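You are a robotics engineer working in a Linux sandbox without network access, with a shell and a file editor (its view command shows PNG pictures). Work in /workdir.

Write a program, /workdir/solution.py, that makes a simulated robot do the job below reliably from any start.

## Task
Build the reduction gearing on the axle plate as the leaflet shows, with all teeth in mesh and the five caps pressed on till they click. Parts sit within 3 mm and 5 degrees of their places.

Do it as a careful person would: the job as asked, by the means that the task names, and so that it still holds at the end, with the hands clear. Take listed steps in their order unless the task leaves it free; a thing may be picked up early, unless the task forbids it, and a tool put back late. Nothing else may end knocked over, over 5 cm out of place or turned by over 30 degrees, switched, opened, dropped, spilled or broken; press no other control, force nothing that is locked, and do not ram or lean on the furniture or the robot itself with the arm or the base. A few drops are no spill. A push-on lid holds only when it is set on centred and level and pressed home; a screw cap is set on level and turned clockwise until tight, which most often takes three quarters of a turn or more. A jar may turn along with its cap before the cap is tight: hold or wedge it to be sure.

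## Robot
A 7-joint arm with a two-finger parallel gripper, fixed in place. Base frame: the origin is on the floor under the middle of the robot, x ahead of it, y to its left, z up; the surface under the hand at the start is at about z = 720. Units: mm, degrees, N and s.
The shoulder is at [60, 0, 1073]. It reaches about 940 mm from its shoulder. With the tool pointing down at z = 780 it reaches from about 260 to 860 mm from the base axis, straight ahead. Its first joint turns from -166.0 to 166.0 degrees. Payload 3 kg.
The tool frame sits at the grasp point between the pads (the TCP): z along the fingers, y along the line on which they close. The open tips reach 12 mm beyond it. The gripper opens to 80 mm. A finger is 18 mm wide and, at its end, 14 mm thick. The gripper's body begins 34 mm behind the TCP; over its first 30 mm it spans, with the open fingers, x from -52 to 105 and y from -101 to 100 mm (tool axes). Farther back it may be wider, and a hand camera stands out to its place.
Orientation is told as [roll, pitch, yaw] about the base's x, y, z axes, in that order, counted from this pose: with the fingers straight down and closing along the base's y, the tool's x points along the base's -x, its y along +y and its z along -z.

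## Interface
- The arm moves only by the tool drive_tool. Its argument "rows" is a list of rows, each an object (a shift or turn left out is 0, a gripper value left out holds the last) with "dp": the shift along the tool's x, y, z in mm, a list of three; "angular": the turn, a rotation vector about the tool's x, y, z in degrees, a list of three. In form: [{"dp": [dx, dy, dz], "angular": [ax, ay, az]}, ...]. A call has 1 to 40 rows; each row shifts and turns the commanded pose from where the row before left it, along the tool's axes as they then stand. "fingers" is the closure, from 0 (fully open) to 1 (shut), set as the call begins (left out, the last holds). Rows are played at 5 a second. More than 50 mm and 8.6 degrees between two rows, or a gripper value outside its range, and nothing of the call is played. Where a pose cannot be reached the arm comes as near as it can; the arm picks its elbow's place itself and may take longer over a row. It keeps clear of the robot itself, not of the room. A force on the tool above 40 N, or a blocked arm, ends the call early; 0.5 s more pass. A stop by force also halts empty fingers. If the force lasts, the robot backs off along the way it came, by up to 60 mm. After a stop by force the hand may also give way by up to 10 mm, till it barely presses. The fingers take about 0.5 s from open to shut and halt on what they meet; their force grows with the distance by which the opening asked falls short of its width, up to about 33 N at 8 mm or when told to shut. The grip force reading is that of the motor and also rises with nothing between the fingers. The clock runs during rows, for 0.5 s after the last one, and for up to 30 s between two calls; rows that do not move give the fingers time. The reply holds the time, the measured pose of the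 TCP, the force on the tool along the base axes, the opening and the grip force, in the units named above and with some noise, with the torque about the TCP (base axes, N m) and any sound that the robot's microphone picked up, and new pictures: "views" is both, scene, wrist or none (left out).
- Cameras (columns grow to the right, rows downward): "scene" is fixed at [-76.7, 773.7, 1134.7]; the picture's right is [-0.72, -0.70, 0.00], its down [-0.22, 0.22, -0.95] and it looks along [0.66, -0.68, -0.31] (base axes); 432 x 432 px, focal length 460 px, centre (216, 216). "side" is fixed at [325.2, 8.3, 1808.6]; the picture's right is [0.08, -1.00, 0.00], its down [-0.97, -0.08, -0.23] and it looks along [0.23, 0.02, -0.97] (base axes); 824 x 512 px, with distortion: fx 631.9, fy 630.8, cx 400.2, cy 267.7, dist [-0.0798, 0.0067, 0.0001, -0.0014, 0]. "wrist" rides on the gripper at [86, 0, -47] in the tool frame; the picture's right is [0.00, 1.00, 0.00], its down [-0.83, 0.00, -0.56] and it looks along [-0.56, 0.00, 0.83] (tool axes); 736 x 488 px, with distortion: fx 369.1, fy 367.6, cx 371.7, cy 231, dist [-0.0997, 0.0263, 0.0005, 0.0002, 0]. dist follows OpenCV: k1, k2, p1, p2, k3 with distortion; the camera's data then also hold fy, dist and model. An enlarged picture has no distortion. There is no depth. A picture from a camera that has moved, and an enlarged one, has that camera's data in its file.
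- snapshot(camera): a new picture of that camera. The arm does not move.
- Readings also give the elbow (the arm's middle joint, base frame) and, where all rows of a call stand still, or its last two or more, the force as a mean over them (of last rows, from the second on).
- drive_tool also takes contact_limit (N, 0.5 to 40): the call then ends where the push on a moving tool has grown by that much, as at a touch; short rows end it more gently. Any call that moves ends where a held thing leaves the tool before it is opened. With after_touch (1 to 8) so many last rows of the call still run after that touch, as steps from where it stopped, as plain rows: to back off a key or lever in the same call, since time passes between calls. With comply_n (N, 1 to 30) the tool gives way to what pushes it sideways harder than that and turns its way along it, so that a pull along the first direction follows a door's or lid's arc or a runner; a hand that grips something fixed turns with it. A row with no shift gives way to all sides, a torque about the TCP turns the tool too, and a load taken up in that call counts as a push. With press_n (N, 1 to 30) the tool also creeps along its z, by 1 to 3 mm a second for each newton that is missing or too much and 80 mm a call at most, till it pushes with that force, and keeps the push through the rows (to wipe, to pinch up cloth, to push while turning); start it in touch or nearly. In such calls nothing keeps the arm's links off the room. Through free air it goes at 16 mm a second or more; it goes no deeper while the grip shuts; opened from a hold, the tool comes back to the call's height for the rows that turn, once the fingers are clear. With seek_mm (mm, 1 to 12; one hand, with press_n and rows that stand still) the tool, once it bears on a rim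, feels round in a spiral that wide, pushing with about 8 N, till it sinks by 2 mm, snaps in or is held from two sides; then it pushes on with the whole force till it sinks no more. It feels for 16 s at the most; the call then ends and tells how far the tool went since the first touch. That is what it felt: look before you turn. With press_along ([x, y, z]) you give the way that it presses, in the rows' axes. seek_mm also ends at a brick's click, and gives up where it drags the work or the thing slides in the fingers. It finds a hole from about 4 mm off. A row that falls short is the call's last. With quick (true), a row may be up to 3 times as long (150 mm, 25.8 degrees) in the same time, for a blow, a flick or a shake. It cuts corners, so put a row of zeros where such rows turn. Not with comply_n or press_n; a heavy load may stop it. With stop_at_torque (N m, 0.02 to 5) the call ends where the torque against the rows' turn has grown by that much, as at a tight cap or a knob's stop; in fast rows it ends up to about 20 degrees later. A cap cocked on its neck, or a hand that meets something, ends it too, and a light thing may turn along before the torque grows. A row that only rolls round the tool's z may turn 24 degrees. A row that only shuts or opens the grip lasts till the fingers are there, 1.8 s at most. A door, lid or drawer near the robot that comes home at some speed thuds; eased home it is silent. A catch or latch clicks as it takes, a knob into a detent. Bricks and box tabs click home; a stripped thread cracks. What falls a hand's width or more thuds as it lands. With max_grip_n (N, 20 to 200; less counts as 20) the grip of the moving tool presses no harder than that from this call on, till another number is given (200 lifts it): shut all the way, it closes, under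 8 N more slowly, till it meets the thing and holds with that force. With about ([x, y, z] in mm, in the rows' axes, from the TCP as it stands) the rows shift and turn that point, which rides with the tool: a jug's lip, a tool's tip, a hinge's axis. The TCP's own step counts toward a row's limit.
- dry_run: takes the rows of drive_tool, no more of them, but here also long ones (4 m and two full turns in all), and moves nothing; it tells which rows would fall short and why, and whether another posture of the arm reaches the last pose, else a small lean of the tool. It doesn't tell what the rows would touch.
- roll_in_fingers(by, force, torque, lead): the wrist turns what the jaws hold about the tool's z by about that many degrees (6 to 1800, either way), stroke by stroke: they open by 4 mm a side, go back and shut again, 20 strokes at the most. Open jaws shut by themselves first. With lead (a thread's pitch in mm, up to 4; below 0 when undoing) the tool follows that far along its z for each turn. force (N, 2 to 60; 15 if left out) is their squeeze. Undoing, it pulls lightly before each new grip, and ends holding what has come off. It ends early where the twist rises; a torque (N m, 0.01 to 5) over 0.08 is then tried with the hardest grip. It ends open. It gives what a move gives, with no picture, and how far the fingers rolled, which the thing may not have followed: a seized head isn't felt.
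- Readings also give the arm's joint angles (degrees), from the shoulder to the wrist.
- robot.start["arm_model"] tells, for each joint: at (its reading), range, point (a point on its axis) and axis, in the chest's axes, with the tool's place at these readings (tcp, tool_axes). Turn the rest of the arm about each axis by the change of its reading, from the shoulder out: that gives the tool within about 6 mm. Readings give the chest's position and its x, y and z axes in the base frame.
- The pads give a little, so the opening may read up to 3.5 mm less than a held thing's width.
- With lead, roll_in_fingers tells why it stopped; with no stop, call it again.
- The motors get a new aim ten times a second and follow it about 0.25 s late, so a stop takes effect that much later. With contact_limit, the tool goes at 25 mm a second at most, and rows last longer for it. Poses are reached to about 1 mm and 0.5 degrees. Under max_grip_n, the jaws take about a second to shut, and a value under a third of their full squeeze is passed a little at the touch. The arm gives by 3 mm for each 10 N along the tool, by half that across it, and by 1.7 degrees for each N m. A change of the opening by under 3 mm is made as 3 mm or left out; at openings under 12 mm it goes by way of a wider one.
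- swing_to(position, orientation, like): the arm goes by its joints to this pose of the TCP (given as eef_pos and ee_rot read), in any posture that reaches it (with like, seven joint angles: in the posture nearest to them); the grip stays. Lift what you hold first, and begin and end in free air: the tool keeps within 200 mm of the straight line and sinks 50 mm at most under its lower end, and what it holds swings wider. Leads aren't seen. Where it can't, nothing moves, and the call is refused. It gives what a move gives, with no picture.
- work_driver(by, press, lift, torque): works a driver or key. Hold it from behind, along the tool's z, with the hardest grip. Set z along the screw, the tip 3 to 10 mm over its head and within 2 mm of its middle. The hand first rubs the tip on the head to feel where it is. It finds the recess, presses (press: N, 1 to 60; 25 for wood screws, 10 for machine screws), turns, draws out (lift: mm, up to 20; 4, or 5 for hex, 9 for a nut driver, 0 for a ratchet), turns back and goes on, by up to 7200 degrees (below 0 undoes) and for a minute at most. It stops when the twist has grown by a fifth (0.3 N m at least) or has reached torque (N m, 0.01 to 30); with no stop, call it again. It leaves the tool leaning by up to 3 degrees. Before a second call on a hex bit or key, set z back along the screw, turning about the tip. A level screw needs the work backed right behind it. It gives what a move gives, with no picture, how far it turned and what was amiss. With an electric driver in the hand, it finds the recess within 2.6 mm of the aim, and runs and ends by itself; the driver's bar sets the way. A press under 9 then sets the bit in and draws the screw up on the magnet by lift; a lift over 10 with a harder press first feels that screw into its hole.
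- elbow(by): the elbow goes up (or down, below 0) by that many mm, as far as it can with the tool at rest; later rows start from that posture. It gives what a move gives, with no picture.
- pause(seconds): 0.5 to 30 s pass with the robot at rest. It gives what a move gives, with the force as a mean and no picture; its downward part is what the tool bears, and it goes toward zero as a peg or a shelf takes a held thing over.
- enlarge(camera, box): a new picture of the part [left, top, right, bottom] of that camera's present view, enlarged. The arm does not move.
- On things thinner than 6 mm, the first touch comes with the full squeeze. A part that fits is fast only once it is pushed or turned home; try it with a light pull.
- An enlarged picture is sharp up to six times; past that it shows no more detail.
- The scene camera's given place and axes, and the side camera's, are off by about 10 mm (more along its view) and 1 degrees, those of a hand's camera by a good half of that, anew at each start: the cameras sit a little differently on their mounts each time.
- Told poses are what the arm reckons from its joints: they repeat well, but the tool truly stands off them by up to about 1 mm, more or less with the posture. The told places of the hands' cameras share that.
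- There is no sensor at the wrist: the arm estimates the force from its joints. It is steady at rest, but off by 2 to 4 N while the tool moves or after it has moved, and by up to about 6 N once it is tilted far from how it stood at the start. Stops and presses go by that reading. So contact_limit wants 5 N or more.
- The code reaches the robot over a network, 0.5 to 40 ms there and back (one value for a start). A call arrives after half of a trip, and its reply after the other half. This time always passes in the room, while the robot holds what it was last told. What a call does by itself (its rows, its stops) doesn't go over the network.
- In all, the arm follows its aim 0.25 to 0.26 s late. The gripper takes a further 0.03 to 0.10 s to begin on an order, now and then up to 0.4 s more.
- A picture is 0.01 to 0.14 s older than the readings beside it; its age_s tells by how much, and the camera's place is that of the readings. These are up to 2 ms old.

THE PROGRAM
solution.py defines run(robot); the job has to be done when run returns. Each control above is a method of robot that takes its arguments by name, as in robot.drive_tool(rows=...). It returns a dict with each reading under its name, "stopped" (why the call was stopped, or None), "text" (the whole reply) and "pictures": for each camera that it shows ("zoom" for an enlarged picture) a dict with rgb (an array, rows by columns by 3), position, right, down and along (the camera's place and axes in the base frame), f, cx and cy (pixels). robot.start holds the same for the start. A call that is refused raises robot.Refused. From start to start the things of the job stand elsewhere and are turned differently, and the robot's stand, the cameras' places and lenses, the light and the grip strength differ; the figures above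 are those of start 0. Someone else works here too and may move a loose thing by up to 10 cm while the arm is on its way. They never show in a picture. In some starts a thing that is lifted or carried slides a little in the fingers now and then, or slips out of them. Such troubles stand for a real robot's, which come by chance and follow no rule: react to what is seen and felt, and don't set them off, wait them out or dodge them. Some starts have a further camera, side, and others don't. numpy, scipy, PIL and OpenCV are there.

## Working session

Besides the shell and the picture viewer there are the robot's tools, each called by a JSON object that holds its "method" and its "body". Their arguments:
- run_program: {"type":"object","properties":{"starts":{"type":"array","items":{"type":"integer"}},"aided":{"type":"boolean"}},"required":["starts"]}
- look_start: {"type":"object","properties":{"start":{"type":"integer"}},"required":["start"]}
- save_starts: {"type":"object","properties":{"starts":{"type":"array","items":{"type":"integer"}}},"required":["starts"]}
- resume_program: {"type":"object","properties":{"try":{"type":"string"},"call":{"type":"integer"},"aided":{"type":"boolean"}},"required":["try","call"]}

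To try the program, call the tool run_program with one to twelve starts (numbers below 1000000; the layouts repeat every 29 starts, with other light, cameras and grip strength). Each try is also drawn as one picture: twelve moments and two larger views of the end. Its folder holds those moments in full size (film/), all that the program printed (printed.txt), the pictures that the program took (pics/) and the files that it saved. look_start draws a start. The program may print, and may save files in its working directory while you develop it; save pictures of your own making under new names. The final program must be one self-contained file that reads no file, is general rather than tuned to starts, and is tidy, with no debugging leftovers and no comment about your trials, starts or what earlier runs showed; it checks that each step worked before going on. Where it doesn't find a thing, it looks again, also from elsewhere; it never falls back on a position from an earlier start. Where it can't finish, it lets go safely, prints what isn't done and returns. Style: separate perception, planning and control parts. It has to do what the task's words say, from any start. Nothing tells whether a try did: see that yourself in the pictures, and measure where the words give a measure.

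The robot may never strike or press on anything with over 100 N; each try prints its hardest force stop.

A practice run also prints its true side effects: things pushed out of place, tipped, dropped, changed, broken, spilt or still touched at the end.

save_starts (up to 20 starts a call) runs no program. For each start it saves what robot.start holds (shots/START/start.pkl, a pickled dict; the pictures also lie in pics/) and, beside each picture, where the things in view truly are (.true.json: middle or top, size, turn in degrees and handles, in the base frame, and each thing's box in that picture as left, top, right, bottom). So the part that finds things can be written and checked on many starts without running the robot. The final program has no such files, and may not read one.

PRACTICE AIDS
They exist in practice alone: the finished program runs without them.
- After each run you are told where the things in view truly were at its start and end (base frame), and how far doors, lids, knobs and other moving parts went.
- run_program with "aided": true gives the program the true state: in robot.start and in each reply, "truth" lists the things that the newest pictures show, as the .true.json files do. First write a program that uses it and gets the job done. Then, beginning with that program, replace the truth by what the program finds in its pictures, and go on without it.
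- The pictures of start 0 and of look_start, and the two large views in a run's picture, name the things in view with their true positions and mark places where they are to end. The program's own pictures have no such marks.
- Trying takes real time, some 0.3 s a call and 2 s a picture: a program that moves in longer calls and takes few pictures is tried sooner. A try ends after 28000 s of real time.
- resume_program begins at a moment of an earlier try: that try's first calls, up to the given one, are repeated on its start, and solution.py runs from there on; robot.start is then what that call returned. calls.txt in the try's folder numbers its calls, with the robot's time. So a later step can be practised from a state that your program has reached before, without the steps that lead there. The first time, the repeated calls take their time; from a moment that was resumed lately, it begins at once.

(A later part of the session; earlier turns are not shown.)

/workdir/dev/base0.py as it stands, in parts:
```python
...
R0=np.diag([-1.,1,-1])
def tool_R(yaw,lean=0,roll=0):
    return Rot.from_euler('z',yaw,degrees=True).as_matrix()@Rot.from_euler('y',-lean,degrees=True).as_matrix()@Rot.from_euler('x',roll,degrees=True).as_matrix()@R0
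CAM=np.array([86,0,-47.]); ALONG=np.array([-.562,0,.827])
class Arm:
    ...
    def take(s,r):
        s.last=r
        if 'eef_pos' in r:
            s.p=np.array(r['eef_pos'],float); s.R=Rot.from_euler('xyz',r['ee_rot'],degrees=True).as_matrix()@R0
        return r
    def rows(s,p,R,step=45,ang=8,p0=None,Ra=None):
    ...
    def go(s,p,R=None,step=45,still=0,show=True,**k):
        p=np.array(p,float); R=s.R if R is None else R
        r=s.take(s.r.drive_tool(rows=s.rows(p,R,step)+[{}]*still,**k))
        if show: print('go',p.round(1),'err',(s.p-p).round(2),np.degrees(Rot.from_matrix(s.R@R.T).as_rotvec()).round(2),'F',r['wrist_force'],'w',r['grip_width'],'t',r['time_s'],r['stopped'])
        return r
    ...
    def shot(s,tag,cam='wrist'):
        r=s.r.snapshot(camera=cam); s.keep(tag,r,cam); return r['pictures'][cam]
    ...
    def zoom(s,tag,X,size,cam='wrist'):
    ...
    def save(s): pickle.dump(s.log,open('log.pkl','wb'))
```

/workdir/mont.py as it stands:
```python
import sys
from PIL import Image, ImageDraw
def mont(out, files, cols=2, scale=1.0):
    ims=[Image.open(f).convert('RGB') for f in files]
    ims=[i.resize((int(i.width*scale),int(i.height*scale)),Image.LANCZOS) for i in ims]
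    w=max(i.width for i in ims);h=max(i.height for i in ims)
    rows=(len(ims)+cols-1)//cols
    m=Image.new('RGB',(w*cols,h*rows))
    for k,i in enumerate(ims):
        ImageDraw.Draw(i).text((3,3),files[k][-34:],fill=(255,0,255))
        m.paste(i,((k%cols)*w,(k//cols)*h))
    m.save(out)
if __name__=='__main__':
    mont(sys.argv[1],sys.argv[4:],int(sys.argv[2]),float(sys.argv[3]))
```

{"method": "run_program", "body": {"starts": [0], "aided": true}}

```text
start 0: the program ran to its end; ended at 44 s after 43 calls; force stops 0; side effects: none; picture: runs/004_start0/film.png
truly, at the start (base frame, mm): axle plate middle [517.0, 14.0, 756.0], turned 168.0 degrees; short spacer middle [457.0, 301.0, 725.0], turned 34.0 degrees; short spacer middle [799.0, 397.0, 725.0], turned 0.0 degrees; medium spacer middle [399.0, 217.0, 729.0], turned -32.0 degrees; long spacer middle [732.0, 316.0, 733.0], turned -176.0 degrees; extra long spacer middle [712.0, 257.0, 737.0], turned 126.0 degrees; hand crank middle [473.0, 458.0, 749.0], turned -24.0 degrees; red gear middle [655.0, -162.0, 727.0], turned 102.0 degrees; yellow gear middle [540.0, -154.0, 727.0], turned -30.0 degrees; green gear middle [669.0, -278.0, 727.0], turned -170.0 degrees; blue gear middle [690.0, 133.0, 727.0], turned 33.0 degrees; axle cap middle [563.0, 163.0, 727.0], turned -93.0 degrees; axle cap middle [760.0, 87.0, 727.0], turned 95.0 degrees; axle cap middle [707.0, -128.0, 727.0], turned 36.0 degrees; axle cap middle [701.0, -54.0, 727.0], turned -43.0 degrees; axle cap middle [535.0, 126.0, 727.0], turned 49.0 degrees
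truly, at the end (base frame, mm): axle plate middle [517.0, 14.0, 756.0], turned 168.0 degrees; short spacer middle [457.0, 301.0, 725.0], turned 34.0 degrees; short spacer middle [799.0, 397.0, 725.0], turned 0.0 degrees; medium spacer middle [399.0, 217.0, 729.0], turned -32.0 degrees; long spacer middle [732.0, 316.0, 733.0], turned -176.0 degrees; extra long spacer middle [712.0, 257.0, 737.0], turned 126.0 degrees; hand crank middle [473.0, 458.0, 749.0], turned -24.0 degrees; red gear middle [655.0, -162.0, 727.0], turned 102.0 degrees; yellow gear middle [540.0, -154.0, 727.0], turned -30.0 degrees; green gear middle [669.0, -278.0, 727.0], turned -170.0 degrees; blue gear middle [690.0, 133.0, 727.0], turned 33.0 degrees; axle cap middle [563.0, 163.0, 727.0], turned -93.0 degrees; axle cap middle [760.0, 87.0, 727.0], turned 95.0 degrees; axle cap middle [707.0, -128.0, 727.0], turned 36.0 degrees; axle cap middle [701.0, -54.0, 727.0], turned -43.0 degrees; axle cap middle [535.0, 126.0, 727.0], turned 49.0 degrees
.16] [-0.08 -0.49  0.  ] F [1.4, 0.1, -2.1] w 80.0 t 5.5 None
dict_keys(['stopped', 'text', '4.85 times; it has an f, cx and cy of its own', 'truth', 'pictures']) 4.85 times; it has an f, cx and cy of its own
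go [400. 300. 950.] err [ 0.2 -0.4 -0.5] [-0.   0.3  0.2] F [0.2, -0.7, -0.6] w 80.0 t 7.2 None
go [525.3  14.  905.4] err [-0.93 -0.3   0.03] [ 0.19 -0.1  -0.27] F [1.0, -0.5, -1.6] w 80.0 t 9.5 None
[524.3, 13.8, 905.5] [0.2, 19.9, -0.3] [1.0, -0.5, -1.5]
[524.3, 13.8, 905.6] [0.2, 19.8, -0.3] [1.0, -0.5, -1.4]
[524.3, 13.8, 905.5] [0.2, 19.9, -0.3] [1.0, -0.5, -1.5]
[524.3, 13.8, 905.5] [0.2, 19.9, -0.3] [0.9, -0.5, -1.4]
[524.3, 13.8, 905.5] [0.2, 19.9, -0.3] [1.0, -0.5, -1.5]
[524.3, 13.8, 905.5] [0.2, 19.9, -0.3] [1.0, -0.5, -1.5]
[524.3, 15.3, 905.4] [0.1, 19.8, -0.3] [0.6, -0.3, -1.3]
[524.2, 15.2, 905.4] [0.2, 19.9, -0.3] [0.7, -0.2, -1.4]
time_s: 15.1
eef_pos: [524.2, 15.2, 905.4]
ee_rot: [0.2, 19.9, -0.3]
wrist_force: [0.7, -0.2, -1.4]
moment: [0.17, 0.16, 0.08]
grip_width: 80.0
gripper_force: 0.1
joint angles: [22.0, 11.4, -20.6, 128.7, 5.3, 60.6, -2.0]
elbow: [199.0, 25.0, 1367.0]
joints allow a turn about the tool's z of: [120.0, -210.0]
chest position: [-0.1, 0.1, 1072.9]
chest axes: [[1.0, 0.0, 0.0], [0.0, 1.0, 0.0], [0.0, 0.0, 1.0]]
go [511.5 -11.8 874.4] err [ 0.49 -0.48  0.8 ] [-0.2  -0.47  0.1 ] F [0.5, -0.1, -0.7] w 80.0 t 18.2 None
go [490.6  14.  874.4] err [-0.5  0.7 -0.8] [ 0.   0.4 -0.1] F [0.2, -1.3, -0.8] w 80.0 t 21.1 None
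go [517.   40.4 874.4] err [-0.1 -0.9  1. ] [0.2 0.1 0.2] F [-0.2, -0.2, -2.4] w 80.0 t 24.5 None
go [ 519.2 -154.   837.1] err [0.38 0.5  0.37] [-0.  -0.1 -0.3] F [1.7, -1.5, -1.6] w 80.0 t 27.8 None
go [ 634.2 -162.   837.1] err [-0.22  0.   -0.23] [ 0.  -0.1  0.2] F [-0.5, -0.6, 0.6] w 80.0 t 29.3 None
go [ 648.2 -278.   837.1] err [-0.02 -0.1   0.27] [ 0.  -0.1  0.2] F [0.3, -2.0, -1.3] w 80.0 t 30.8 None
go [669.2 133.  837.1] err [ 1.78  0.3  -0.73] [ 0.   0.3 -0.1] F [0.9, -1.9, -0.7] w 80.0 t 33.8 None
go [542.2 163.  837.1] err [-0.12 -0.4   0.17] [-0.2 -0.3 -0.1] F [0.6, -1.5, -1.8] w 80.0 t 35.3 None
go [378.2 217.  839.1] err [ 0.08  0.3  -0.23] [ 0.1 -0.2 -0.2] F [1.0, -0.9, -0.9] w 80.0 t 37.0 None
go [452.2 458.  859.1] err [-0.82  0.6   0.37] [0.1 0.3 0.3] F [-0.5, -2.2, -2.2] w 80.0 t 39.1 None
go [465.9 438.5 859.1] err [ 0.91 -0.07 -0.13] [-0.38  0.14 -0.1 ] F [0.1, -0.8, -1.4] w 80.0 t 41.8 None
go [466.8 438.4 859. ] err [0.  0.  0.1] [0. 0. 0.] F [0.1, -0.8, -1.5] w 0.0 t 43.8 None
```

```bash
cd /workdir; d=$(ls -d runs/* | tail -1); cat $d/printed.txt | cut -c1-250; ls $d $d/pics | grep -v json | tr '\n' ' '
```

```text
go [ 353.9  330.3 1013.5] err [ 0.44 -0.17 -0.06] [ 0.    0.28 -0.  ] F [-0.1, -0.1, -1.2] w 80.0 t 2.1 None
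go [ 353.9  330.3 1013.5] err [-0.36  0.23 -0.16] [-0.08 -0.49  0.  ] F [1.4, 0.1, -2.1] w 80.0 t 5.5 None
dict_keys(['stopped', 'text', '4.85 times; it has an f, cx and cy of its own', 'truth', 'pictures']) 4.85 times; it has an f, cx and cy of its own
go [400. 300. 950.] err [ 0.2 -0.4 -0.5] [-0.   0.3  0.2] F [0.2, -0.7, -0.6] w 80.0 t 7.2 None
go [525.3  14.  905.4] err [-0.93 -0.3   0.03] [ 0.19 -0.1  -0.27] F [1.0, -0.5, -1.6] w 80.0 t 9.5 None
[524.3, 13.8, 905.5] [0.2, 19.9, -0.3] [1.0, -0.5, -1.5]
[524.3, 13.8, 905.6] [0.2, 19.8, -0.3] [1.0, -0.5, -1.4]
[524.3, 13.8, 905.5] [0.2, 19.9, -0.3] [1.0, -0.5, -1.5]
[524.3, 13.8, 905.5] [0.2, 19.9, -0.3] [0.9, -0.5, -1.4]
[524.3, 13.8, 905.5] [0.2, 19.9, -0.3] [1.0, -0.5, -1.5]
[524.3, 13.8, 905.5] [0.2, 19.9, -0.3] [1.0, -0.5, -1.5]
[524.3, 15.3, 905.4] [0.1, 19.8, -0.3] [0.6, -0.3, -1.3]
[524.2, 15.2, 905.4] [0.2, 19.9, -0.3] [0.7, -0.2, -1.4]
time_s: 15.1
eef_pos: [524.2, 15.2, 905.4]
ee_rot: [0.2, 19.9, -0.3]
wrist_force: [0.7, -0.2, -1.4]
moment: [0.17, 0.16, 0.08]
grip_width: 80.0
gripper_force: 0.1
joint angles: [22.0, 11.4, -20.6, 128.7, 5.3, 60.6, -2.0]
elbow: [199.0, 25.0, 1367.0]
joints allow a turn about the tool's z of: [120.0, -210.0]
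chest position: [-0.1, 0.1, 1072.9]
chest axes: [[1.0, 0.0, 0.0], [0.0, 1.0, 0.0], [0.0, 0.0, 1.0]]
go [511.5 -11.8 874.4] err [ 0.49 -0.48  0.8 ] [-0.2  -0.47  0.1 ] F [0.5, -0.1, -0.7] w 80.0 t 18.2 None
go [490.6  14.  874.4] err [-0.5  0.7 -0.8] [ 0.   0.4 -0.1] F [0.2, -1.3, -0.8] w 80.0 t 21.1 None
go [517.   40.4 874.4] err [-0.1 -0.9  1. ] [0.2 0.1 0.2] F [-0.2, -0.2, -2.4] w 80.0 t 24.5 None
go [ 519.2 -154.   837.1] err [0.38 0.5  0.37] [-0.  -0.1 -0.3] F [1.7, -1.5, -1.6] w 80.0 t 27.8 None
go [ 634.2 -162.   837.1] err [-0.22  0.   -0.23] [ 0.  -0.1  0.2] F [-0.5, -0.6, 0.6] w 80.0 t 29.3 None
go [ 648.2 -278.   837.1] err [-0.02 -0.1   0.27] [ 0.  -0.1  0.2] F [0.3, -2.0, -1.3] w 80.0 t 30.8 None
go [669.2 133.  837.1] err [ 1.78  0.3  -0.73] [ 0.   0.3 -0.1] F [0.9, -1.9, -0.7] w 80.0 t 33.8 None
go [542.2 163.  837.1] err [-0.12 -0.4   0.17] [-0.2 -0.3 -0.1] F [0.6, -1.5, -1.8] w 80.0 t 35.3 None
go [378.2 217.  839.1] err [ 0.08  0.3  -0.23] [ 0.1 -0.2 -0.2] F [1.0, -0.9, -0.9] w 80.0 t 37.0 None
go [452.2 458.  859.1] err [-0.82  0.6   0.37] [0.1 0.3 0.3] F [-0.5, -2.2, -2.2] w 80.0 t 39.1 None
go [465.9 438.5 859.1] err [ 0.91 -0.07 -0.13] [-0.38  0.14 -0.1 ] F [0.1, -0.8, -1.4] w 80.0 t 41.8 None
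go [466.8 438.4 859. ] err [0.  0.  0.1] [0. 0. 0.] F [0.1, -0.8, -1.5] w 0.0 t 43.8 None
runs/004_start0: calls.txt film film.png log.pkl pics printed.txt solution.py  runs/004_start0/pics: 000_scene.png 000_side.png 000_wrist.png 002_zoom.png 005_zoom.png 006_zoom.png 009_wrist.png 021_wrist.png 022_zoom.png 024_wrist.png 027_wrist.png 028_zoom.png 030_zoom.png 032_zoom.png 035_zoom.png 037_zoom.png 039_zoom.png 042_zoom.png 044_zoom.png 046_zoom.png 049_wrist.png 050_zoom.png 
```

```bash
cd /workdir; d=runs/004_start0/pics; python3 mont.py pics/a.png 3 1 $d/00{2,5,6}_zoom.png;  python3 mont.py pics/b.png 2 1 $d/{009_wrist,021_wrist,022_zoom,024_wrist,049_wrist,050_zoom}.png; python3 mont.py pics/c.png 3 0.75 $d/{028,030,032,035,037,039,042,044,046}_zoom.png
```

```text
(no output)
```

View /workdir/pics/a.png

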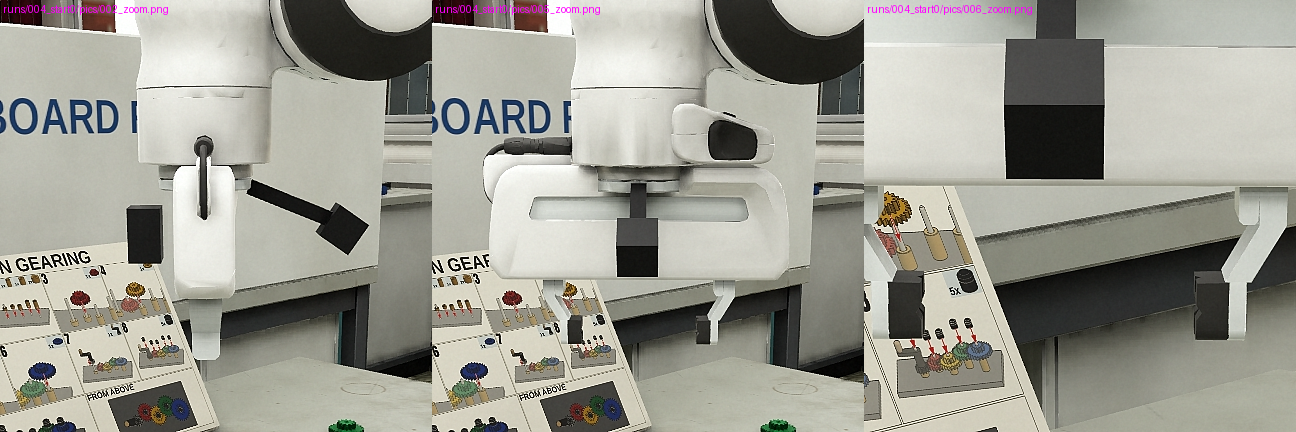

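View /workdir/pics/b.png

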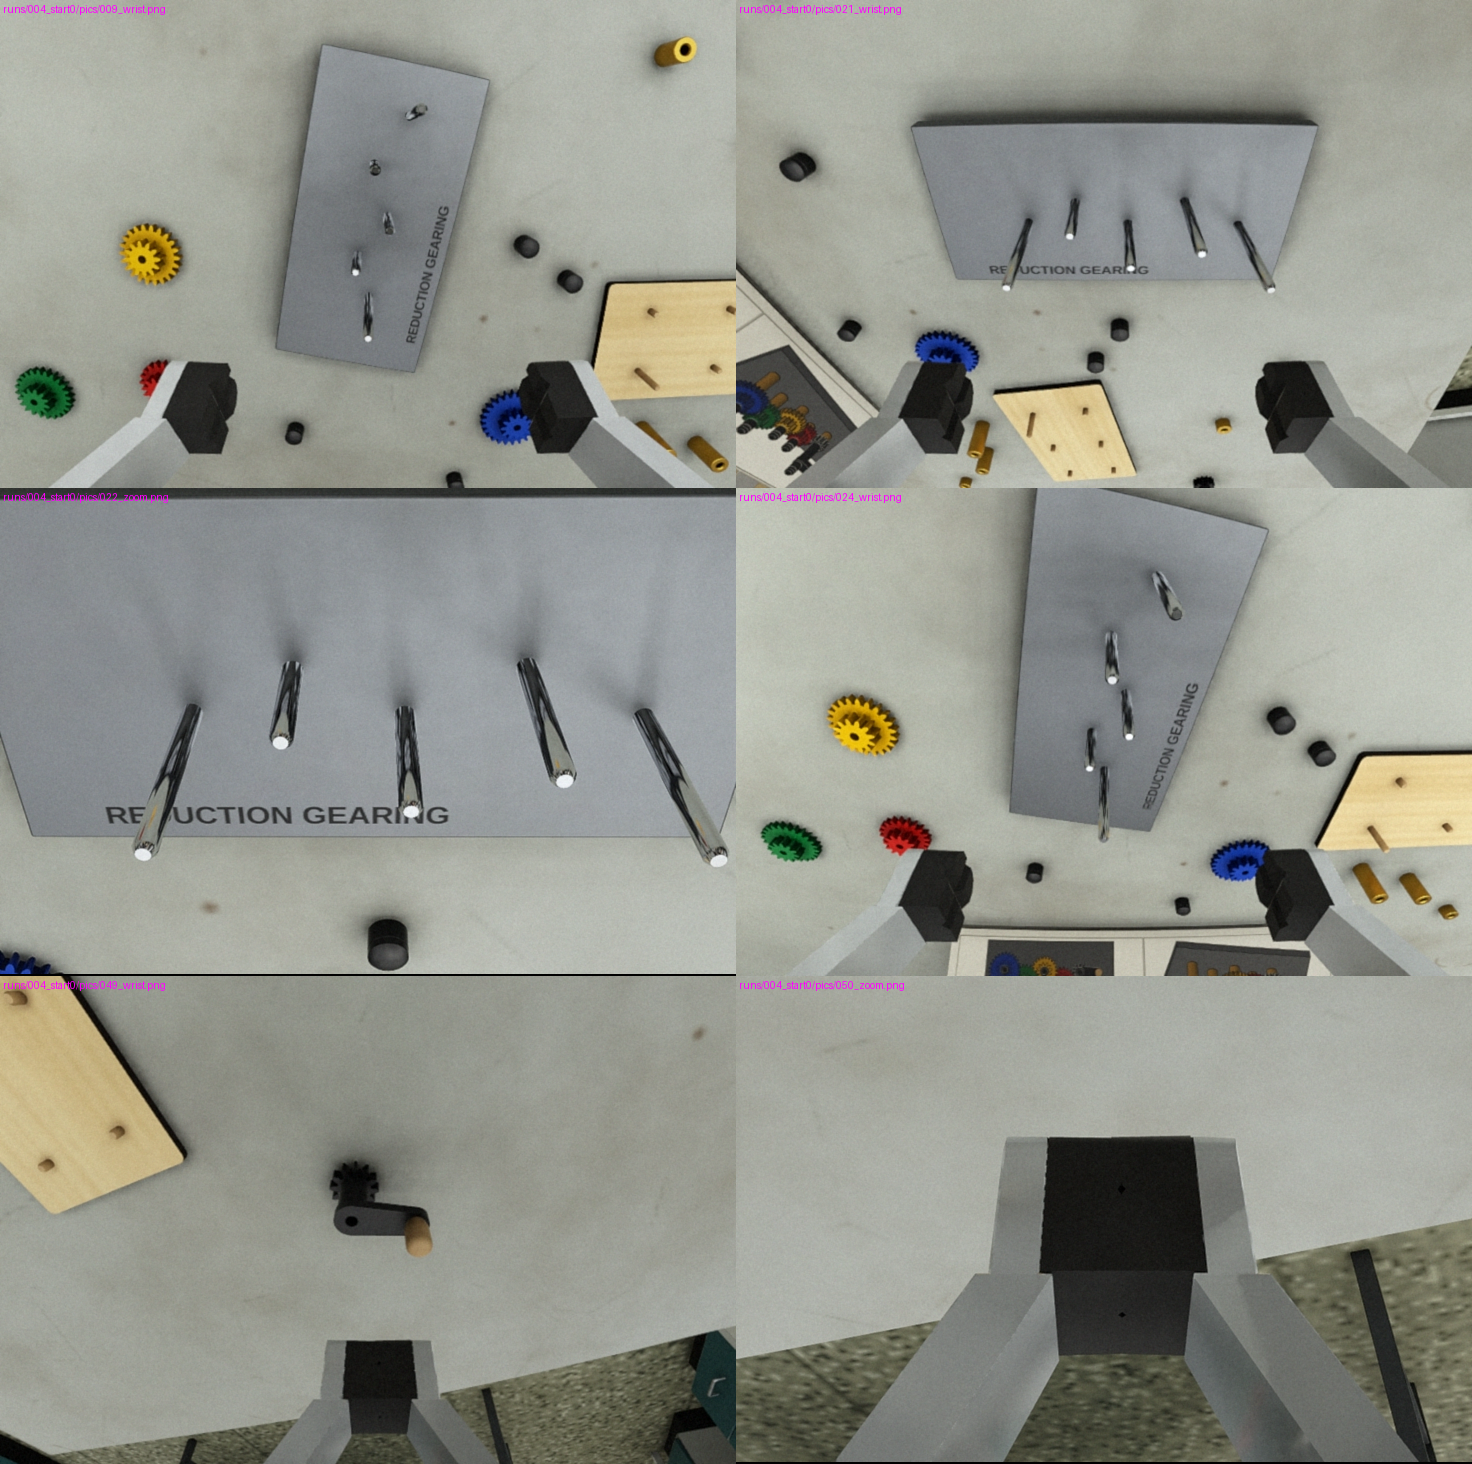

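View /workdir/pics/c.png

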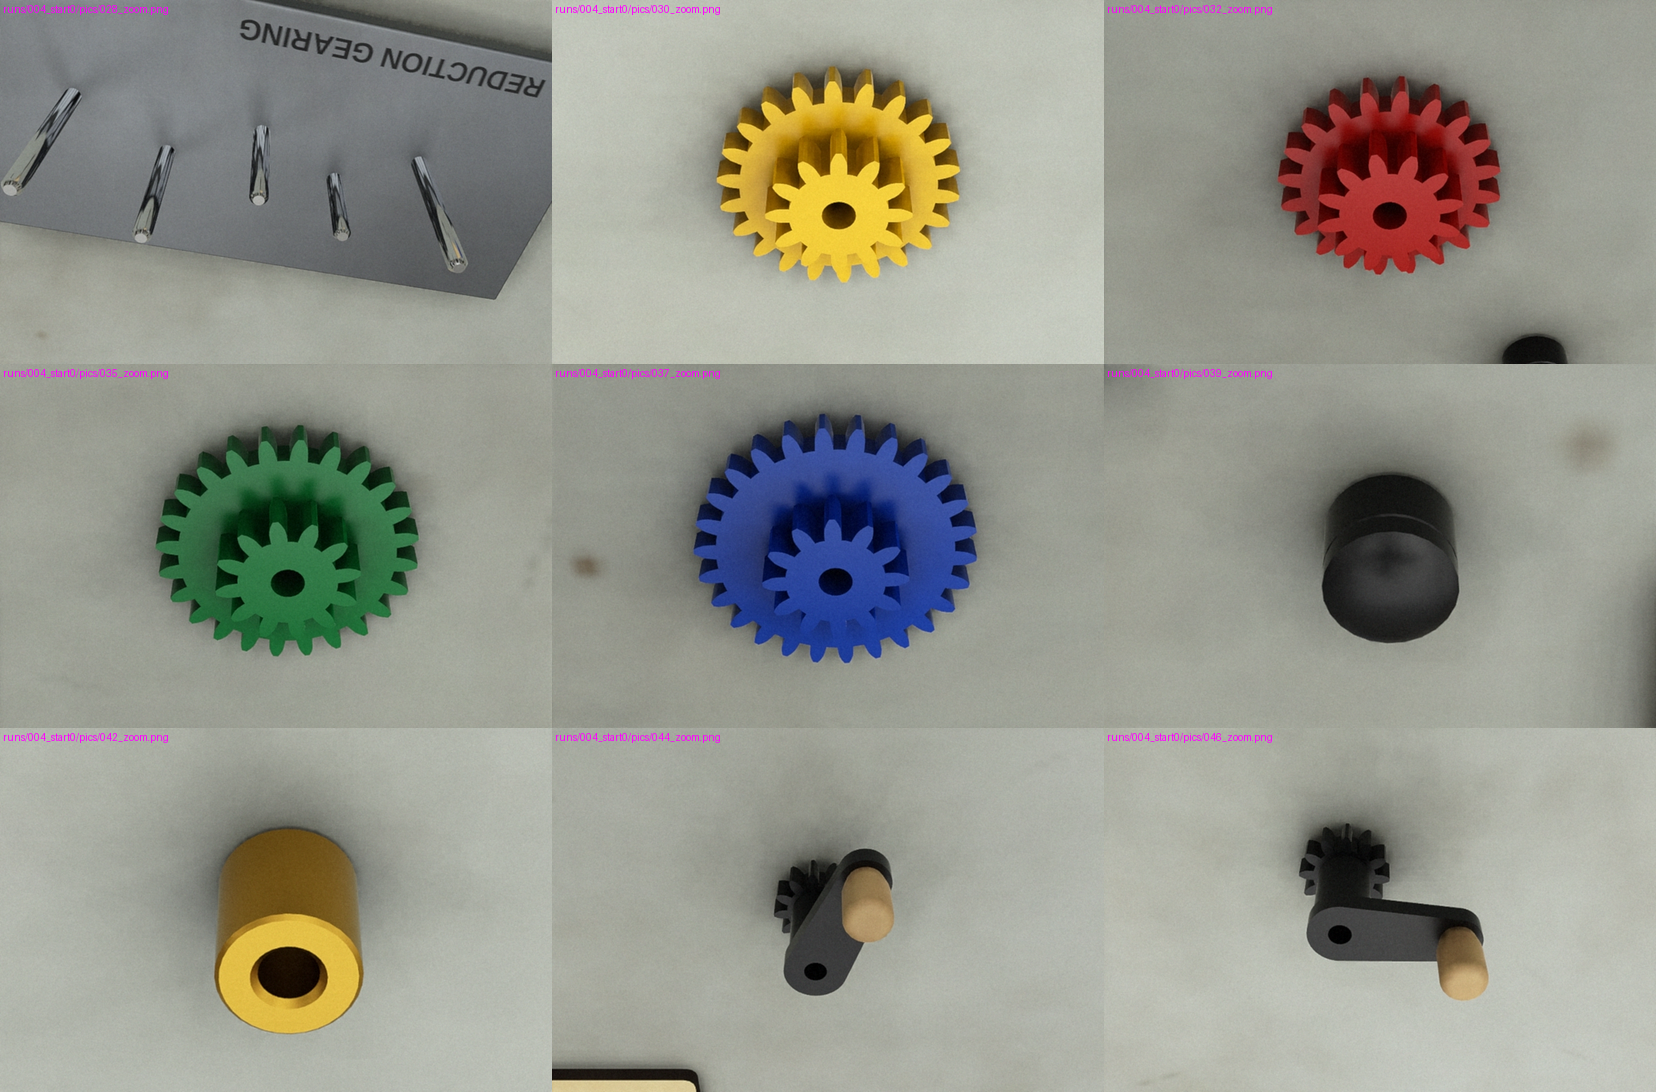

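```bash
cd /workdir; cat > dev/e2.py <<'E'
def run(robot):
    a=Arm(robot)
    a.go([560,50,900],tool_R(0),still=2)
    rng=np.random.default_rng(0)
    p0=a.p.copy(); cum=np.zeros(3)
    def step(d,still=1,n=1,**k):
        nonlocal cum
        d=np.array(d,float); cum=cum+d; pb=a.p
        r=a.take(robot.drive_tool(rows=[{'dp':(R0@d/n).tolist()}]*n+[{}]*still,**k))
        print(d.round(2),'moved',(a.p-pb).round(1),'cumerr',(a.p-p0-cum).round(1),r['ee_rot'],r['wrist_force'],r['time_s'])
    for i in range(12): step([0,.2,0])
    for i in range(8): step([0,-.4,0])
    for i in range(8): step([.4,0,0])
    for i in range(6): step([-.4,0,0])
    step([0,0,0],still=20)
    for i in range(6): step([0,0,-3])
    for i in range(6): step([0,0,20*(-1)**i],n=4)
    for i in range(6): step([0,0,20*(-1)**i],n=4,contact_limit=10)
    for i in range(8): step(rng.uniform(-25,25,3))
E
cat dev/base0.py dev/e2.py > solution.py
```

```text
(no output)
```

{"method": "run_program", "body": {"starts": [0], "aided": true}}

```text
start 0: the program ran to its end; ended at 69 s after 62 calls; force stops 0; side effects: none; picture: runs/005_start0/film.png
truly, at the start (base frame, mm): axle plate middle [517.0, 14.0, 756.0], turned 168.0 degrees; short spacer middle [457.0, 301.0, 725.0], turned 34.0 degrees; short spacer middle [799.0, 397.0, 725.0], turned 0.0 degrees; medium spacer middle [399.0, 217.0, 729.0], turned -32.0 degrees; long spacer middle [732.0, 316.0, 733.0], turned -176.0 degrees; extra long spacer middle [712.0, 257.0, 737.0], turned 126.0 degrees; hand crank middle [473.0, 458.0, 749.0], turned -24.0 degrees; red gear middle [655.0, -162.0, 727.0], turned 102.0 degrees; yellow gear middle [540.0, -154.0, 727.0], turned -30.0 degrees; green gear middle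 [669.0, -278.0, 727.0], turned -170.0 degrees; blue gear middle [690.0, 133.0, 727.0], turned 33.0 degrees; axle cap middle [563.0, 163.0, 727.0], turned -93.0 degrees; axle cap middle [760.0, 87.0, 727.0], turned 95.0 degrees; axle cap middle [707.0, -128.0, 727.0], turned 36.0 degrees; axle cap middle [701.0, -54.0, 727.0], turned -43.0 degrees; axle cap middle [535.0, 126.0, 727.0], turned 49.0 degrees
truly, at the end (base frame, mm): axle plate middle [517.0, 14.0, 756.0], turned 168.0 degrees; short spacer middle [457.0, 301.0, 725.0], turned 34.0 degrees; short spacer middle [799.0, 397.0, 725.0], turned 0.0 degrees; medium spacer middle [399.0, 217.0, 729.0], turned -32.0 degrees; long spacer middle [732.0, 316.0, 733.0], turned -176.0 degrees; extra long spacer middle [712.0, 257.0, 737.0], turned 126.0 degrees; hand crank middle [473.0, 458.0, 749.0], turned -24.0 degrees; red gear middle [655.0, -162.0, 727.0], turned 102.0 degrees; yellow gear middle [540.0, -154.0, 727.0], turned -30.0 degrees; green gear middle [669.0, -278.0, 727.0], turned -170.0 degrees; blue gear middle [690.0, 133.0, 727.0], turned 33.0 degrees; axle cap middle [563.0, 163.0, 727.0], turned -93.0 degrees; axle cap middle [760.0, 87.0, 727.0], turned 95.0 degrees; axle cap middle [707.0, -128.0, 727.0], turned 36.0 degrees; axle cap middle [701.0, -54.0, 727.0], turned -43.0 degrees; axle cap middle [535.0, 126.0, 727.0], turned 49.0 degrees
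d [ 0.2  0.  -3. ] cumerr [0.2 0.8 0.9] [0.0, 0.0, 0.0] [1.2, -3.0, -0.2] 40.8
[ 0.  0. -3.] moved [-0.2 -0.2 -3.7] cumerr [0.  0.6 0.2] [0.0, 0.0, 0.0] [-0.2, -1.6, -1.5] 41.7
[ 0.  0. -3.] moved [ 0.1  0.1 -3. ] cumerr [0.1 0.7 0.2] [0.0, 0.0, 0.0] [0.0, -0.9, -0.9] 42.6
[ 0.  0. -3.] moved [ 0.1 -0.1 -3.2] cumerr [0.2 0.6 0. ] [0.0, 0.0, 0.0] [0.2, -1.9, -1.7] 43.5
[ 0.  0. 20.] moved [-0.6  0.  20.5] cumerr [-0.4  0.6  0.5] [0.0, 0.0, 0.0] [0.4, -1.1, -2.2] 45.0
[  0.   0. -20.] moved [  0.   -0.2 -20.3] cumerr [-0.4  0.4  0.2] [0.0, 0.0, 0.0] [0.4, -0.9, -1.1] 46.5
[ 0.  0. 20.] moved [-0.3  0.2 20.1] cumerr [-0.7  0.6  0.3] [0.0, 0.0, 0.0] [-0.5, -0.4, -1.6] 48.0
[  0.   0. -20.] moved [  0.3   0.  -20.2] cumerr [-0.4  0.6  0.1] [0.0, 0.0, 0.0] [1.3, -2.1, -1.4] 49.5
[ 0.  0. 20.] moved [ 0.3  0.  20.4] cumerr [-0.1  0.6  0.5] [0.0, 0.0, 0.0] [0.4, -1.7, -1.3] 51.0
[  0.   0. -20.] moved [ -0.2   0.1 -20.4] cumerr [-0.3  0.7  0.1] [0.0, 0.0, 0.0] [0.3, -1.2, -1.5] 52.5
[ 0.  0. 20.] moved [-0.3 -0.4 20.3] cumerr [-0.6  0.3  0.4] [0.0, 0.0, 0.0] [1.1, -1.0, -1.5] 54.0
[  0.   0. -20.] moved [  0.    0.4 -20.4] cumerr [-0.6  0.7  0. ] [0.0, 0.0, 0.0] [-0.4, -1.0, -1.6] 55.5
[ 0.  0. 20.] moved [ 0.  -0.3 20.4] cumerr [-0.6  0.4  0.4] [0.0, 0.0, 0.0] [0.6, -1.8, -3.0] 57.0
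[  0.   0. -20.] moved [  0.1   0.4 -19.5] cumerr [-0.5  0.8  0.9] [0.0, 0.0, 0.0] [-0.1, -1.4, -0.9] 58.5
[ 0.  0. 20.] moved [-0.4 -0.1 19.2] cumerr [-0.9  0.7  0.1] [0.0, 0.0, 0.0] [1.1, -0.7, -1.4] 60.0
[  0.   0. -20.] moved [  0.1   0.  -19.6] cumerr [-0.8  0.7  0.5] [0.0, 0.0, 0.0] [0.0, -1.2, -0.7] 61.5
[  6.85 -11.51 -22.95] moved [  7.2 -11.2 -23.4] cumerr [-0.4  1.   0.1] [0.0, 0.0, 0.0] [0.8, -0.5, -0.6] 62.5
[-24.17  15.66  20.64] moved [-24.7  15.1  20.9] cumerr [-1.   0.4  0.3] [0.0, 0.0, 0.0] [0.8, -0.6, -1.4] 63.4
[ 5.33 11.47  2.18] moved [ 6.4 12.1  2.3] cumerr [0.1 1.1 0.4] [0.0, 0.0, 0.0] [-0.2, -0.8, -0.6] 64.2
[ 21.75  15.79 -24.86] moved [ 20.6  15.8 -25.5] cumerr [-1.1  1.1 -0.2] [0.0, 0.0, 0.0] [1.3, -1.4, -2.0] 65.2
[ 17.87 -23.32  11.48] moved [ 18.7 -24.   12.4] cumerr [-0.2  0.4  0.7] [0.0, 0.0, 0.0] [1.3, -2.7, -1.2] 66.0
[-16.22  18.16   2.07] moved [-16.5  18.6   1.7] cumerr [-0.5  0.8  0.3] [0.0, -0.1, 0.0] [0.5, -1.3, -1.6] 67.0
[-10.01  -3.87 -23.58] moved [-10.3  -3.7 -23.7] cumerr [-0.8  1.   0.2] [0.0, 0.0, 0.0] [0.4, -0.4, -1.1] 67.9
[-18.79   8.53   7.36] moved [-18.2   8.7   7.7] cumerr [-0.2  1.2  0.6] [0.0, -0.1, 0.0] [0.3, -1.9, -0.9] 68.8
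```

```bash
cd /workdir; d=$(ls -d runs/* | tail -1); head -44 $d/printed.txt | cut -c1-250
```

```text
go [560.  50. 900.] err [ 0.8 -0.6 -0.2] [0. 0. 0.] F [0.6, -1.0, -0.8] w 80.0 t 2.8 None
[0.  0.2 0. ] moved [0.  0.3 0.1] cumerr [0.  0.1 0.1] [0.0, 0.0, 0.0] [0.7, -1.1, -0.8] 3.7
[0.  0.2 0. ] moved [0. 0. 0.] cumerr [ 0.  -0.1  0.1] [0.0, 0.0, 0.0] [0.6, -1.1, -0.8] 4.6
[0.  0.2 0. ] moved [-0.8  0.9  0.1] cumerr [-0.8  0.6  0.2] [0.0, 0.0, 0.0] [0.3, -1.2, -0.7] 5.5
[0.  0.2 0. ] moved [-0.1  0.  -0.1] cumerr [-0.9  0.4  0.1] [0.0, 0.0, 0.0] [0.2, -1.2, -0.6] 6.4
[0.  0.2 0. ] moved [ 0.7  0.7 -0.1] cumerr [-0.2  0.9  0. ] [0.0, 0.0, 0.0] [0.7, -0.1, -0.8] 7.3
[0.  0.2 0. ] moved [0.1 0.  0.1] cumerr [-0.1  0.7  0.1] [0.0, 0.0, 0.0] [0.7, -0.1, -0.8] 8.2
[0.  0.2 0. ] moved [ 0.   0.  -0.1] cumerr [-0.1  0.5  0. ] [0.0, 0.0, 0.0] [0.7, 0.0, -0.7] 9.1
[0.  0.2 0. ] moved [0. 0. 0.] cumerr [-0.1  0.3  0. ] [0.0, 0.0, 0.0] [0.7, 0.0, -0.7] 10.0
[0.  0.2 0. ] moved [0. 0. 0.] cumerr [-0.1  0.1  0. ] [0.0, 0.0, 0.0] [0.7, 0.0, -0.6] 10.9
[0.  0.2 0. ] moved [-0.7  0.8  0.2] cumerr [-0.8  0.7  0.2] [0.0, 0.0, 0.0] [0.6, -0.5, -0.5] 11.8
[0.  0.2 0. ] moved [ 0.   0.  -0.1] cumerr [-0.8  0.5  0.1] [0.0, 0.0, 0.0] [0.7, -0.5, -0.6] 12.7
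[0.  0.2 0. ] moved [ 0.7  0.7 -0.1] cumerr [-0.1  1.   0. ] [0.0, 0.0, 0.0] [0.6, -1.6, -0.7] 13.6
[ 0.  -0.4  0. ] moved [0. 0. 0.] cumerr [-0.1  1.4  0. ] [0.0, 0.0, 0.0] [0.6, -1.6, -0.7] 14.5
[ 0.  -0.4  0. ] moved [-0.8 -1.   0.1] cumerr [-0.9  0.8  0.1] [0.0, 0.0, 0.0] [0.7, -1.4, -0.8] 15.4
[ 0.  -0.4  0. ] moved [ 0.9 -0.6  0. ] cumerr [0.  0.6 0.1] [0.0, 0.0, 0.0] [0.4, -0.8, -0.6] 16.3
[ 0.  -0.4  0. ] moved [0.1 0.1 0.1] cumerr [0.1 1.1 0.2] [0.0, 0.0, 0.0] [0.4, -0.8, -0.6] 17.2
[ 0.  -0.4  0. ] moved [-1.  -0.7  0.1] cumerr [-0.9  0.8  0.3] [0.0, 0.0, 0.0] [0.8, -0.1, -0.3] 18.1
[ 0.  -0.4  0. ] moved [ 0.9 -0.8 -0.1] cumerr [0.  0.4 0.2] [0.0, 0.0, 0.0] [0.6, -0.3, -0.6] 19.0
[ 0.  -0.4  0. ] moved [0.1 0.  0.1] cumerr [0.1 0.8 0.3] [0.0, 0.0, 0.0] [0.6, -0.3, -0.5] 19.9
[ 0.  -0.4  0. ] moved [-0.1  0.   0. ] cumerr [0.  1.2 0.3] [0.0, 0.0, 0.0] [0.6, -0.4, -0.6] 20.8
[0.4 0.  0. ] moved [0. 0. 0.] cumerr [-0.4  1.2  0.3] [0.0, 0.0, 0.0] [0.6, -0.3, -0.6] 21.7
[0.4 0.  0. ] moved [ 0.5 -0.6  0. ] cumerr [-0.3  0.6  0.3] [0.0, 0.0, 0.0] [0.1, -0.3, 0.1] 22.6
[0.4 0.  0. ] moved [0. 0. 0.] cumerr [-0.7  0.6  0.3] [0.0, 0.0, 0.0] [0.2, -0.4, 0.1] 23.5
[0.4 0.  0. ] moved [0.5 0.3 0. ] cumerr [-0.6  0.9  0.3] [0.0, 0.0, 0.0] [0.5, -0.8, 0.1] 24.4
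[0.4 0.  0. ] moved [0.  0.  0.1] cumerr [-1.   0.9  0.4] [0.0, 0.0, 0.0] [0.5, -0.8, 0.1] 25.3
[0.4 0.  0. ] moved [ 1.3 -0.3 -0.2] cumerr [-0.1  0.6  0.2] [0.0, 0.0, 0.0] [0.4, -0.6, -0.6] 26.2
[0.4 0.  0. ] moved [0.  0.1 0.1] cumerr [-0.5  0.7  0.3] [0.0, 0.0, 0.0] [0.5, -0.6, -0.6] 27.1
[0.4 0.  0. ] moved [0. 0. 0.] cumerr [-0.9  0.7  0.3] [0.0, 0.0, 0.0] [0.5, -0.6, -0.6] 28.0
[-0.4  0.   0. ] moved [0. 0. 0.] cumerr [-0.5  0.7  0.3] [0.0, 0.0, 0.0] [0.4, -0.6, -0.6] 28.9
[-0.4  0.   0. ] moved [0. 0. 0.] cumerr [-0.1  0.7  0.3] [0.0, 0.0, 0.0] [0.4, -0.6, -0.6] 29.8
[-0.4  0.   0. ] moved [0. 0. 0.] cumerr [0.3 0.7 0.3] [0.0, 0.0, 0.0] [0.4, -0.6, -0.6] 30.7
[-0.4  0.   0. ] moved [-1.2  0.2 -0.1] cumerr [-0.5  0.9  0.2] [0.0, 0.0, 0.0] [1.6, -0.2, -0.2] 31.6
[-0.4  0.   0. ] moved [-0.1  0.  -0.1] cumerr [-0.2  0.9  0.1] [0.0, 0.0, 0.0] [1.6, -0.3, -0.1] 32.5
[-0.4  0.   0. ] moved [0.1 0.  0.1] cumerr [0.3 0.9 0.2] [0.0, 0.0, 0.0] [1.6, -0.3, -0.1] 33.4
[0. 0. 0.] moved [0. 0. 0.] cumerr [0.3 0.9 0.2] [0.0, 0.0, 0.0] [1.6, -0.3, -0.2] 38.1
[ 0.  0. -3.] moved [ 0.   0.1 -2.4] cumerr [0.3 1.  0.8] [0.0, 0.0, 0.0] [0.6, -1.5, 0.0] 39.0
[ 0.  0. -3.] moved [-0.3 -0.2 -2.9] cumerr [0.  0.8 0.9] [0.0, 0.0, 0.0] [1.5, -2.2, 0.1] 39.9
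[ 0.  0. -3.] moved [ 0.2  0.  -3. ] cumerr [0.2 0.8 0.9] [0.0, 0.0, 0.0] [1.2, -3.0, -0.2] 40.8
[ 0.  0. -3.] moved [-0.2 -0.2 -3.7] cumerr [0.  0.6 0.2] [0.0, 0.0, 0.0] [-0.2, -1.6, -1.5] 41.7
[ 0.  0. -3.] moved [ 0.1  0.1 -3. ] cumerr [0.1 0.7 0.2] [0.0, 0.0, 0.0] [0.0, -0.9, -0.9] 42.6
[ 0.  0. -3.] moved [ 0.1 -0.1 -3.2] cumerr [0.2 0.6 0. ] [0.0, 0.0, 0.0] [0.2, -1.9, -1.7] 43.5
[ 0.  0. 20.] moved [-0.6  0.  20.5] cumerr [-0.4  0.6  0.5] [0.0, 0.0, 0.0] [0.4, -1.1, -2.2] 45.0
[  0.   0. -20.] moved [  0.   -0.2 -20.3] cumerr [-0.4  0.4  0.2] [0.0, 0.0, 0.0] [0.4, -0.9, -1.1] 46.5
```

```bash
cd /workdir; python3 - <<'E'
import pickle,numpy as np
from scipy.spatial.transform import Rotation as Rot
L=pickle.load(open('runs/004_start0/log.pkl','rb'))
for e in L[3:]:
    p=e['pic'];A=np.array([p['right'],p['down'],p['along']]).T
    print(e['tag'],(e['R'].T@(p['position']-e['p'])).round(2),Rot.from_matrix(e['R'].T@A).as_euler('zyx',degrees=True).round(2),p['f'],p['cx'],p['cy'])
E
cat > dev/e3.py <<'E'
def run(robot):
    a=Arm(robot)
    def swing(p,R,like=None):
        r=a.take(robot.swing_to(position=list(map(float,p)),orientation=Rot.from_matrix(R@R0).as_euler('xyz',degrees=True).tolist(),like=like or a.last['joint angles']))
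        print('swing',(a.p-p).round(2),np.degrees(Rot.from_matrix(a.R@R.T).as_rotvec()).round(2),r['joint angles'],r['wrist_force'],r['time_s'],r['stopped'])
    rng=np.random.default_rng(0)
    for k in range(3):
        p=np.array([500,100,900.])+rng.uniform(-5,5,3); R=tool_R(10); swing(p,R); E=[]
        for i in range(8):
            d=rng.uniform(-5,5,3); p=p+d; a.take(robot.drive_tool(rows=[{'dp':(R.T@d).tolist()}])); E.append(a.p-p)
        print('  mean',np.mean(E,0).round(2),np.std(E,0).round(2))
    for yaw in (-100,0,100,180):
        swing(np.array([517,14,900.]),tool_R(yaw),[0,10,0,120,0,50,-yaw]); a.shot('cal')
    for lean,yaw in ((-30,0),(20,0),(-30,90),(20,90)):
        R=tool_R(yaw,lean); swing(np.array([517,14,740.])-R@(CAM+240*ALONG),R,[0,10,0,120,0,50,-yaw]); a.shot('cal')
    az=-35; u=np.array([np.cos(np.radians(az)),np.sin(np.radians(az)),0]); S=np.array([60,0,0.])
    for yaw,lean in ((az,30),(az+180,-42)):
        R=tool_R(yaw,lean); p=S+760*u+[0,0,860]; swing(p,R,[az,50,0,70,0,30,az-yaw])
        for rr,z in ((820,770),(850,770),(865,770),(872,770),(877,770),(881,770),(885,770),(889,770),(893,770),(800,860)):
            q=S+rr*u+[0,0,z]; rows=a.rows(q,R,20,p0=p,Ra=R)
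            if rr>880: print(robot.dry_run(rows=rows)['text'][:300])
            r=a.take(robot.drive_tool(rows=rows+[{}])); p=q
            print(rr,(a.p-p).round(1),np.degrees(Rot.from_matrix(a.R@R.T).as_rotvec()).round(1),r['joint angles'],r['wrist_force'],r['time_s'],r['stopped'],[k for k in r if k not in robot.start][1:])
    p=np.array([420,-150,800.]);R=tool_R(0); swing(p+[0,0,60],R,[0,10,0,120,0,50,0]); swing(p,R)
    for w in (0,.5,1):
        a.take(robot.drive_tool(rows=[{}],fingers=w)); print(a.last['time_s'],a.last['grip_width']); a.shot('fing'); a.zoom('fing',a.p,50 if w==1 else 75)
    a.go([420,-150,742])
    r=a.go([420,-150,725],step=2,contact_limit=6); print(r['text'])
    for i in range(3):
        r=a.take(robot.drive_tool(rows=[{'dp':[0,0,1*(i>0)]}])); print(r['eef_pos'],r['wrist_force'])
    for i in range(6):
        r=a.take(robot.drive_tool(rows=[{'dp':[0,0,-1.5]}])); print(r['eef_pos'],r['wrist_force'])
    a.save()
E
cat dev/base0.py dev/e3.py > solution.py
```

```text
plate [ 85.85  -0.26 -47.09] [ 9.002e+01 -3.415e+01  5.000e-02] 369.1 371.7 231.0
plate [ 85.87  -0.2  -47.15] [ 89.92 -34.23  -0.14] 369.1 371.7 231.0
plate [ 85.87  -0.2  -47.15] [ 89.92 -34.23  -0.14] 789.0 361.7 243.3
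plate [ 85.53  -0.55 -47.1 ] [ 8.995e+01 -3.418e+01 -4.000e-02] 369.1 371.7 231.0
plate [ 8.556e+01 -8.000e-02 -4.680e+01] [ 8.992e+01 -3.419e+01  5.000e-02] 369.1 371.7 231.0
plate [ 8.556e+01 -8.000e-02 -4.680e+01] [ 8.992e+01 -3.418e+01  5.000e-02] 785.8 366.2 246.7
yellow gear [ 85.72  -0.35 -46.85] [ 89.98 -34.13  -0.  ] 1300.0 372.4 246.7
red gear [ 85.72  -0.3  -47.15] [ 89.97 -34.14  -0.  ] 1300.0 368.7 243.1
green gear [ 85.82  -0.2  -47.05] [ 89.97 -34.15  -0.  ] 1300.0 368.7 246.7
blue gear [ 85.55  -0.35 -46.95] [ 8.999e+01 -3.418e+01  2.000e-02] 1290.3 370.5 248.5
axle cap [ 85.45  -0.11 -47.35] [ 8.994e+01 -3.409e+01  1.000e-02] 2283.1 356.9 249.2
medium spacer [ 85.64  -0.32 -46.8 ] [ 8.997e+01 -3.410e+01 -5.000e-02] 2283.1 372.2 249.2
hand crank [ 85.55  -0.47 -46.75] [ 9.003e+01 -3.414e+01 -1.000e-02] 901.0 372.4 238.1
hand crank [ 85.74  -0.27 -47.  ] [ 8.996e+01 -3.419e+01 -5.000e-02] 901.0 363.3 240.7
shut [ 85.68  -0.14 -46.9 ] [ 8.996e+01 -3.420e+01 -4.000e-02] 369.1 371.7 231.0
shut [ 85.68  -0.14 -46.9 ] [ 8.996e+01 -3.420e+01 -4.000e-02] 800.3 368.6 -133.0
```

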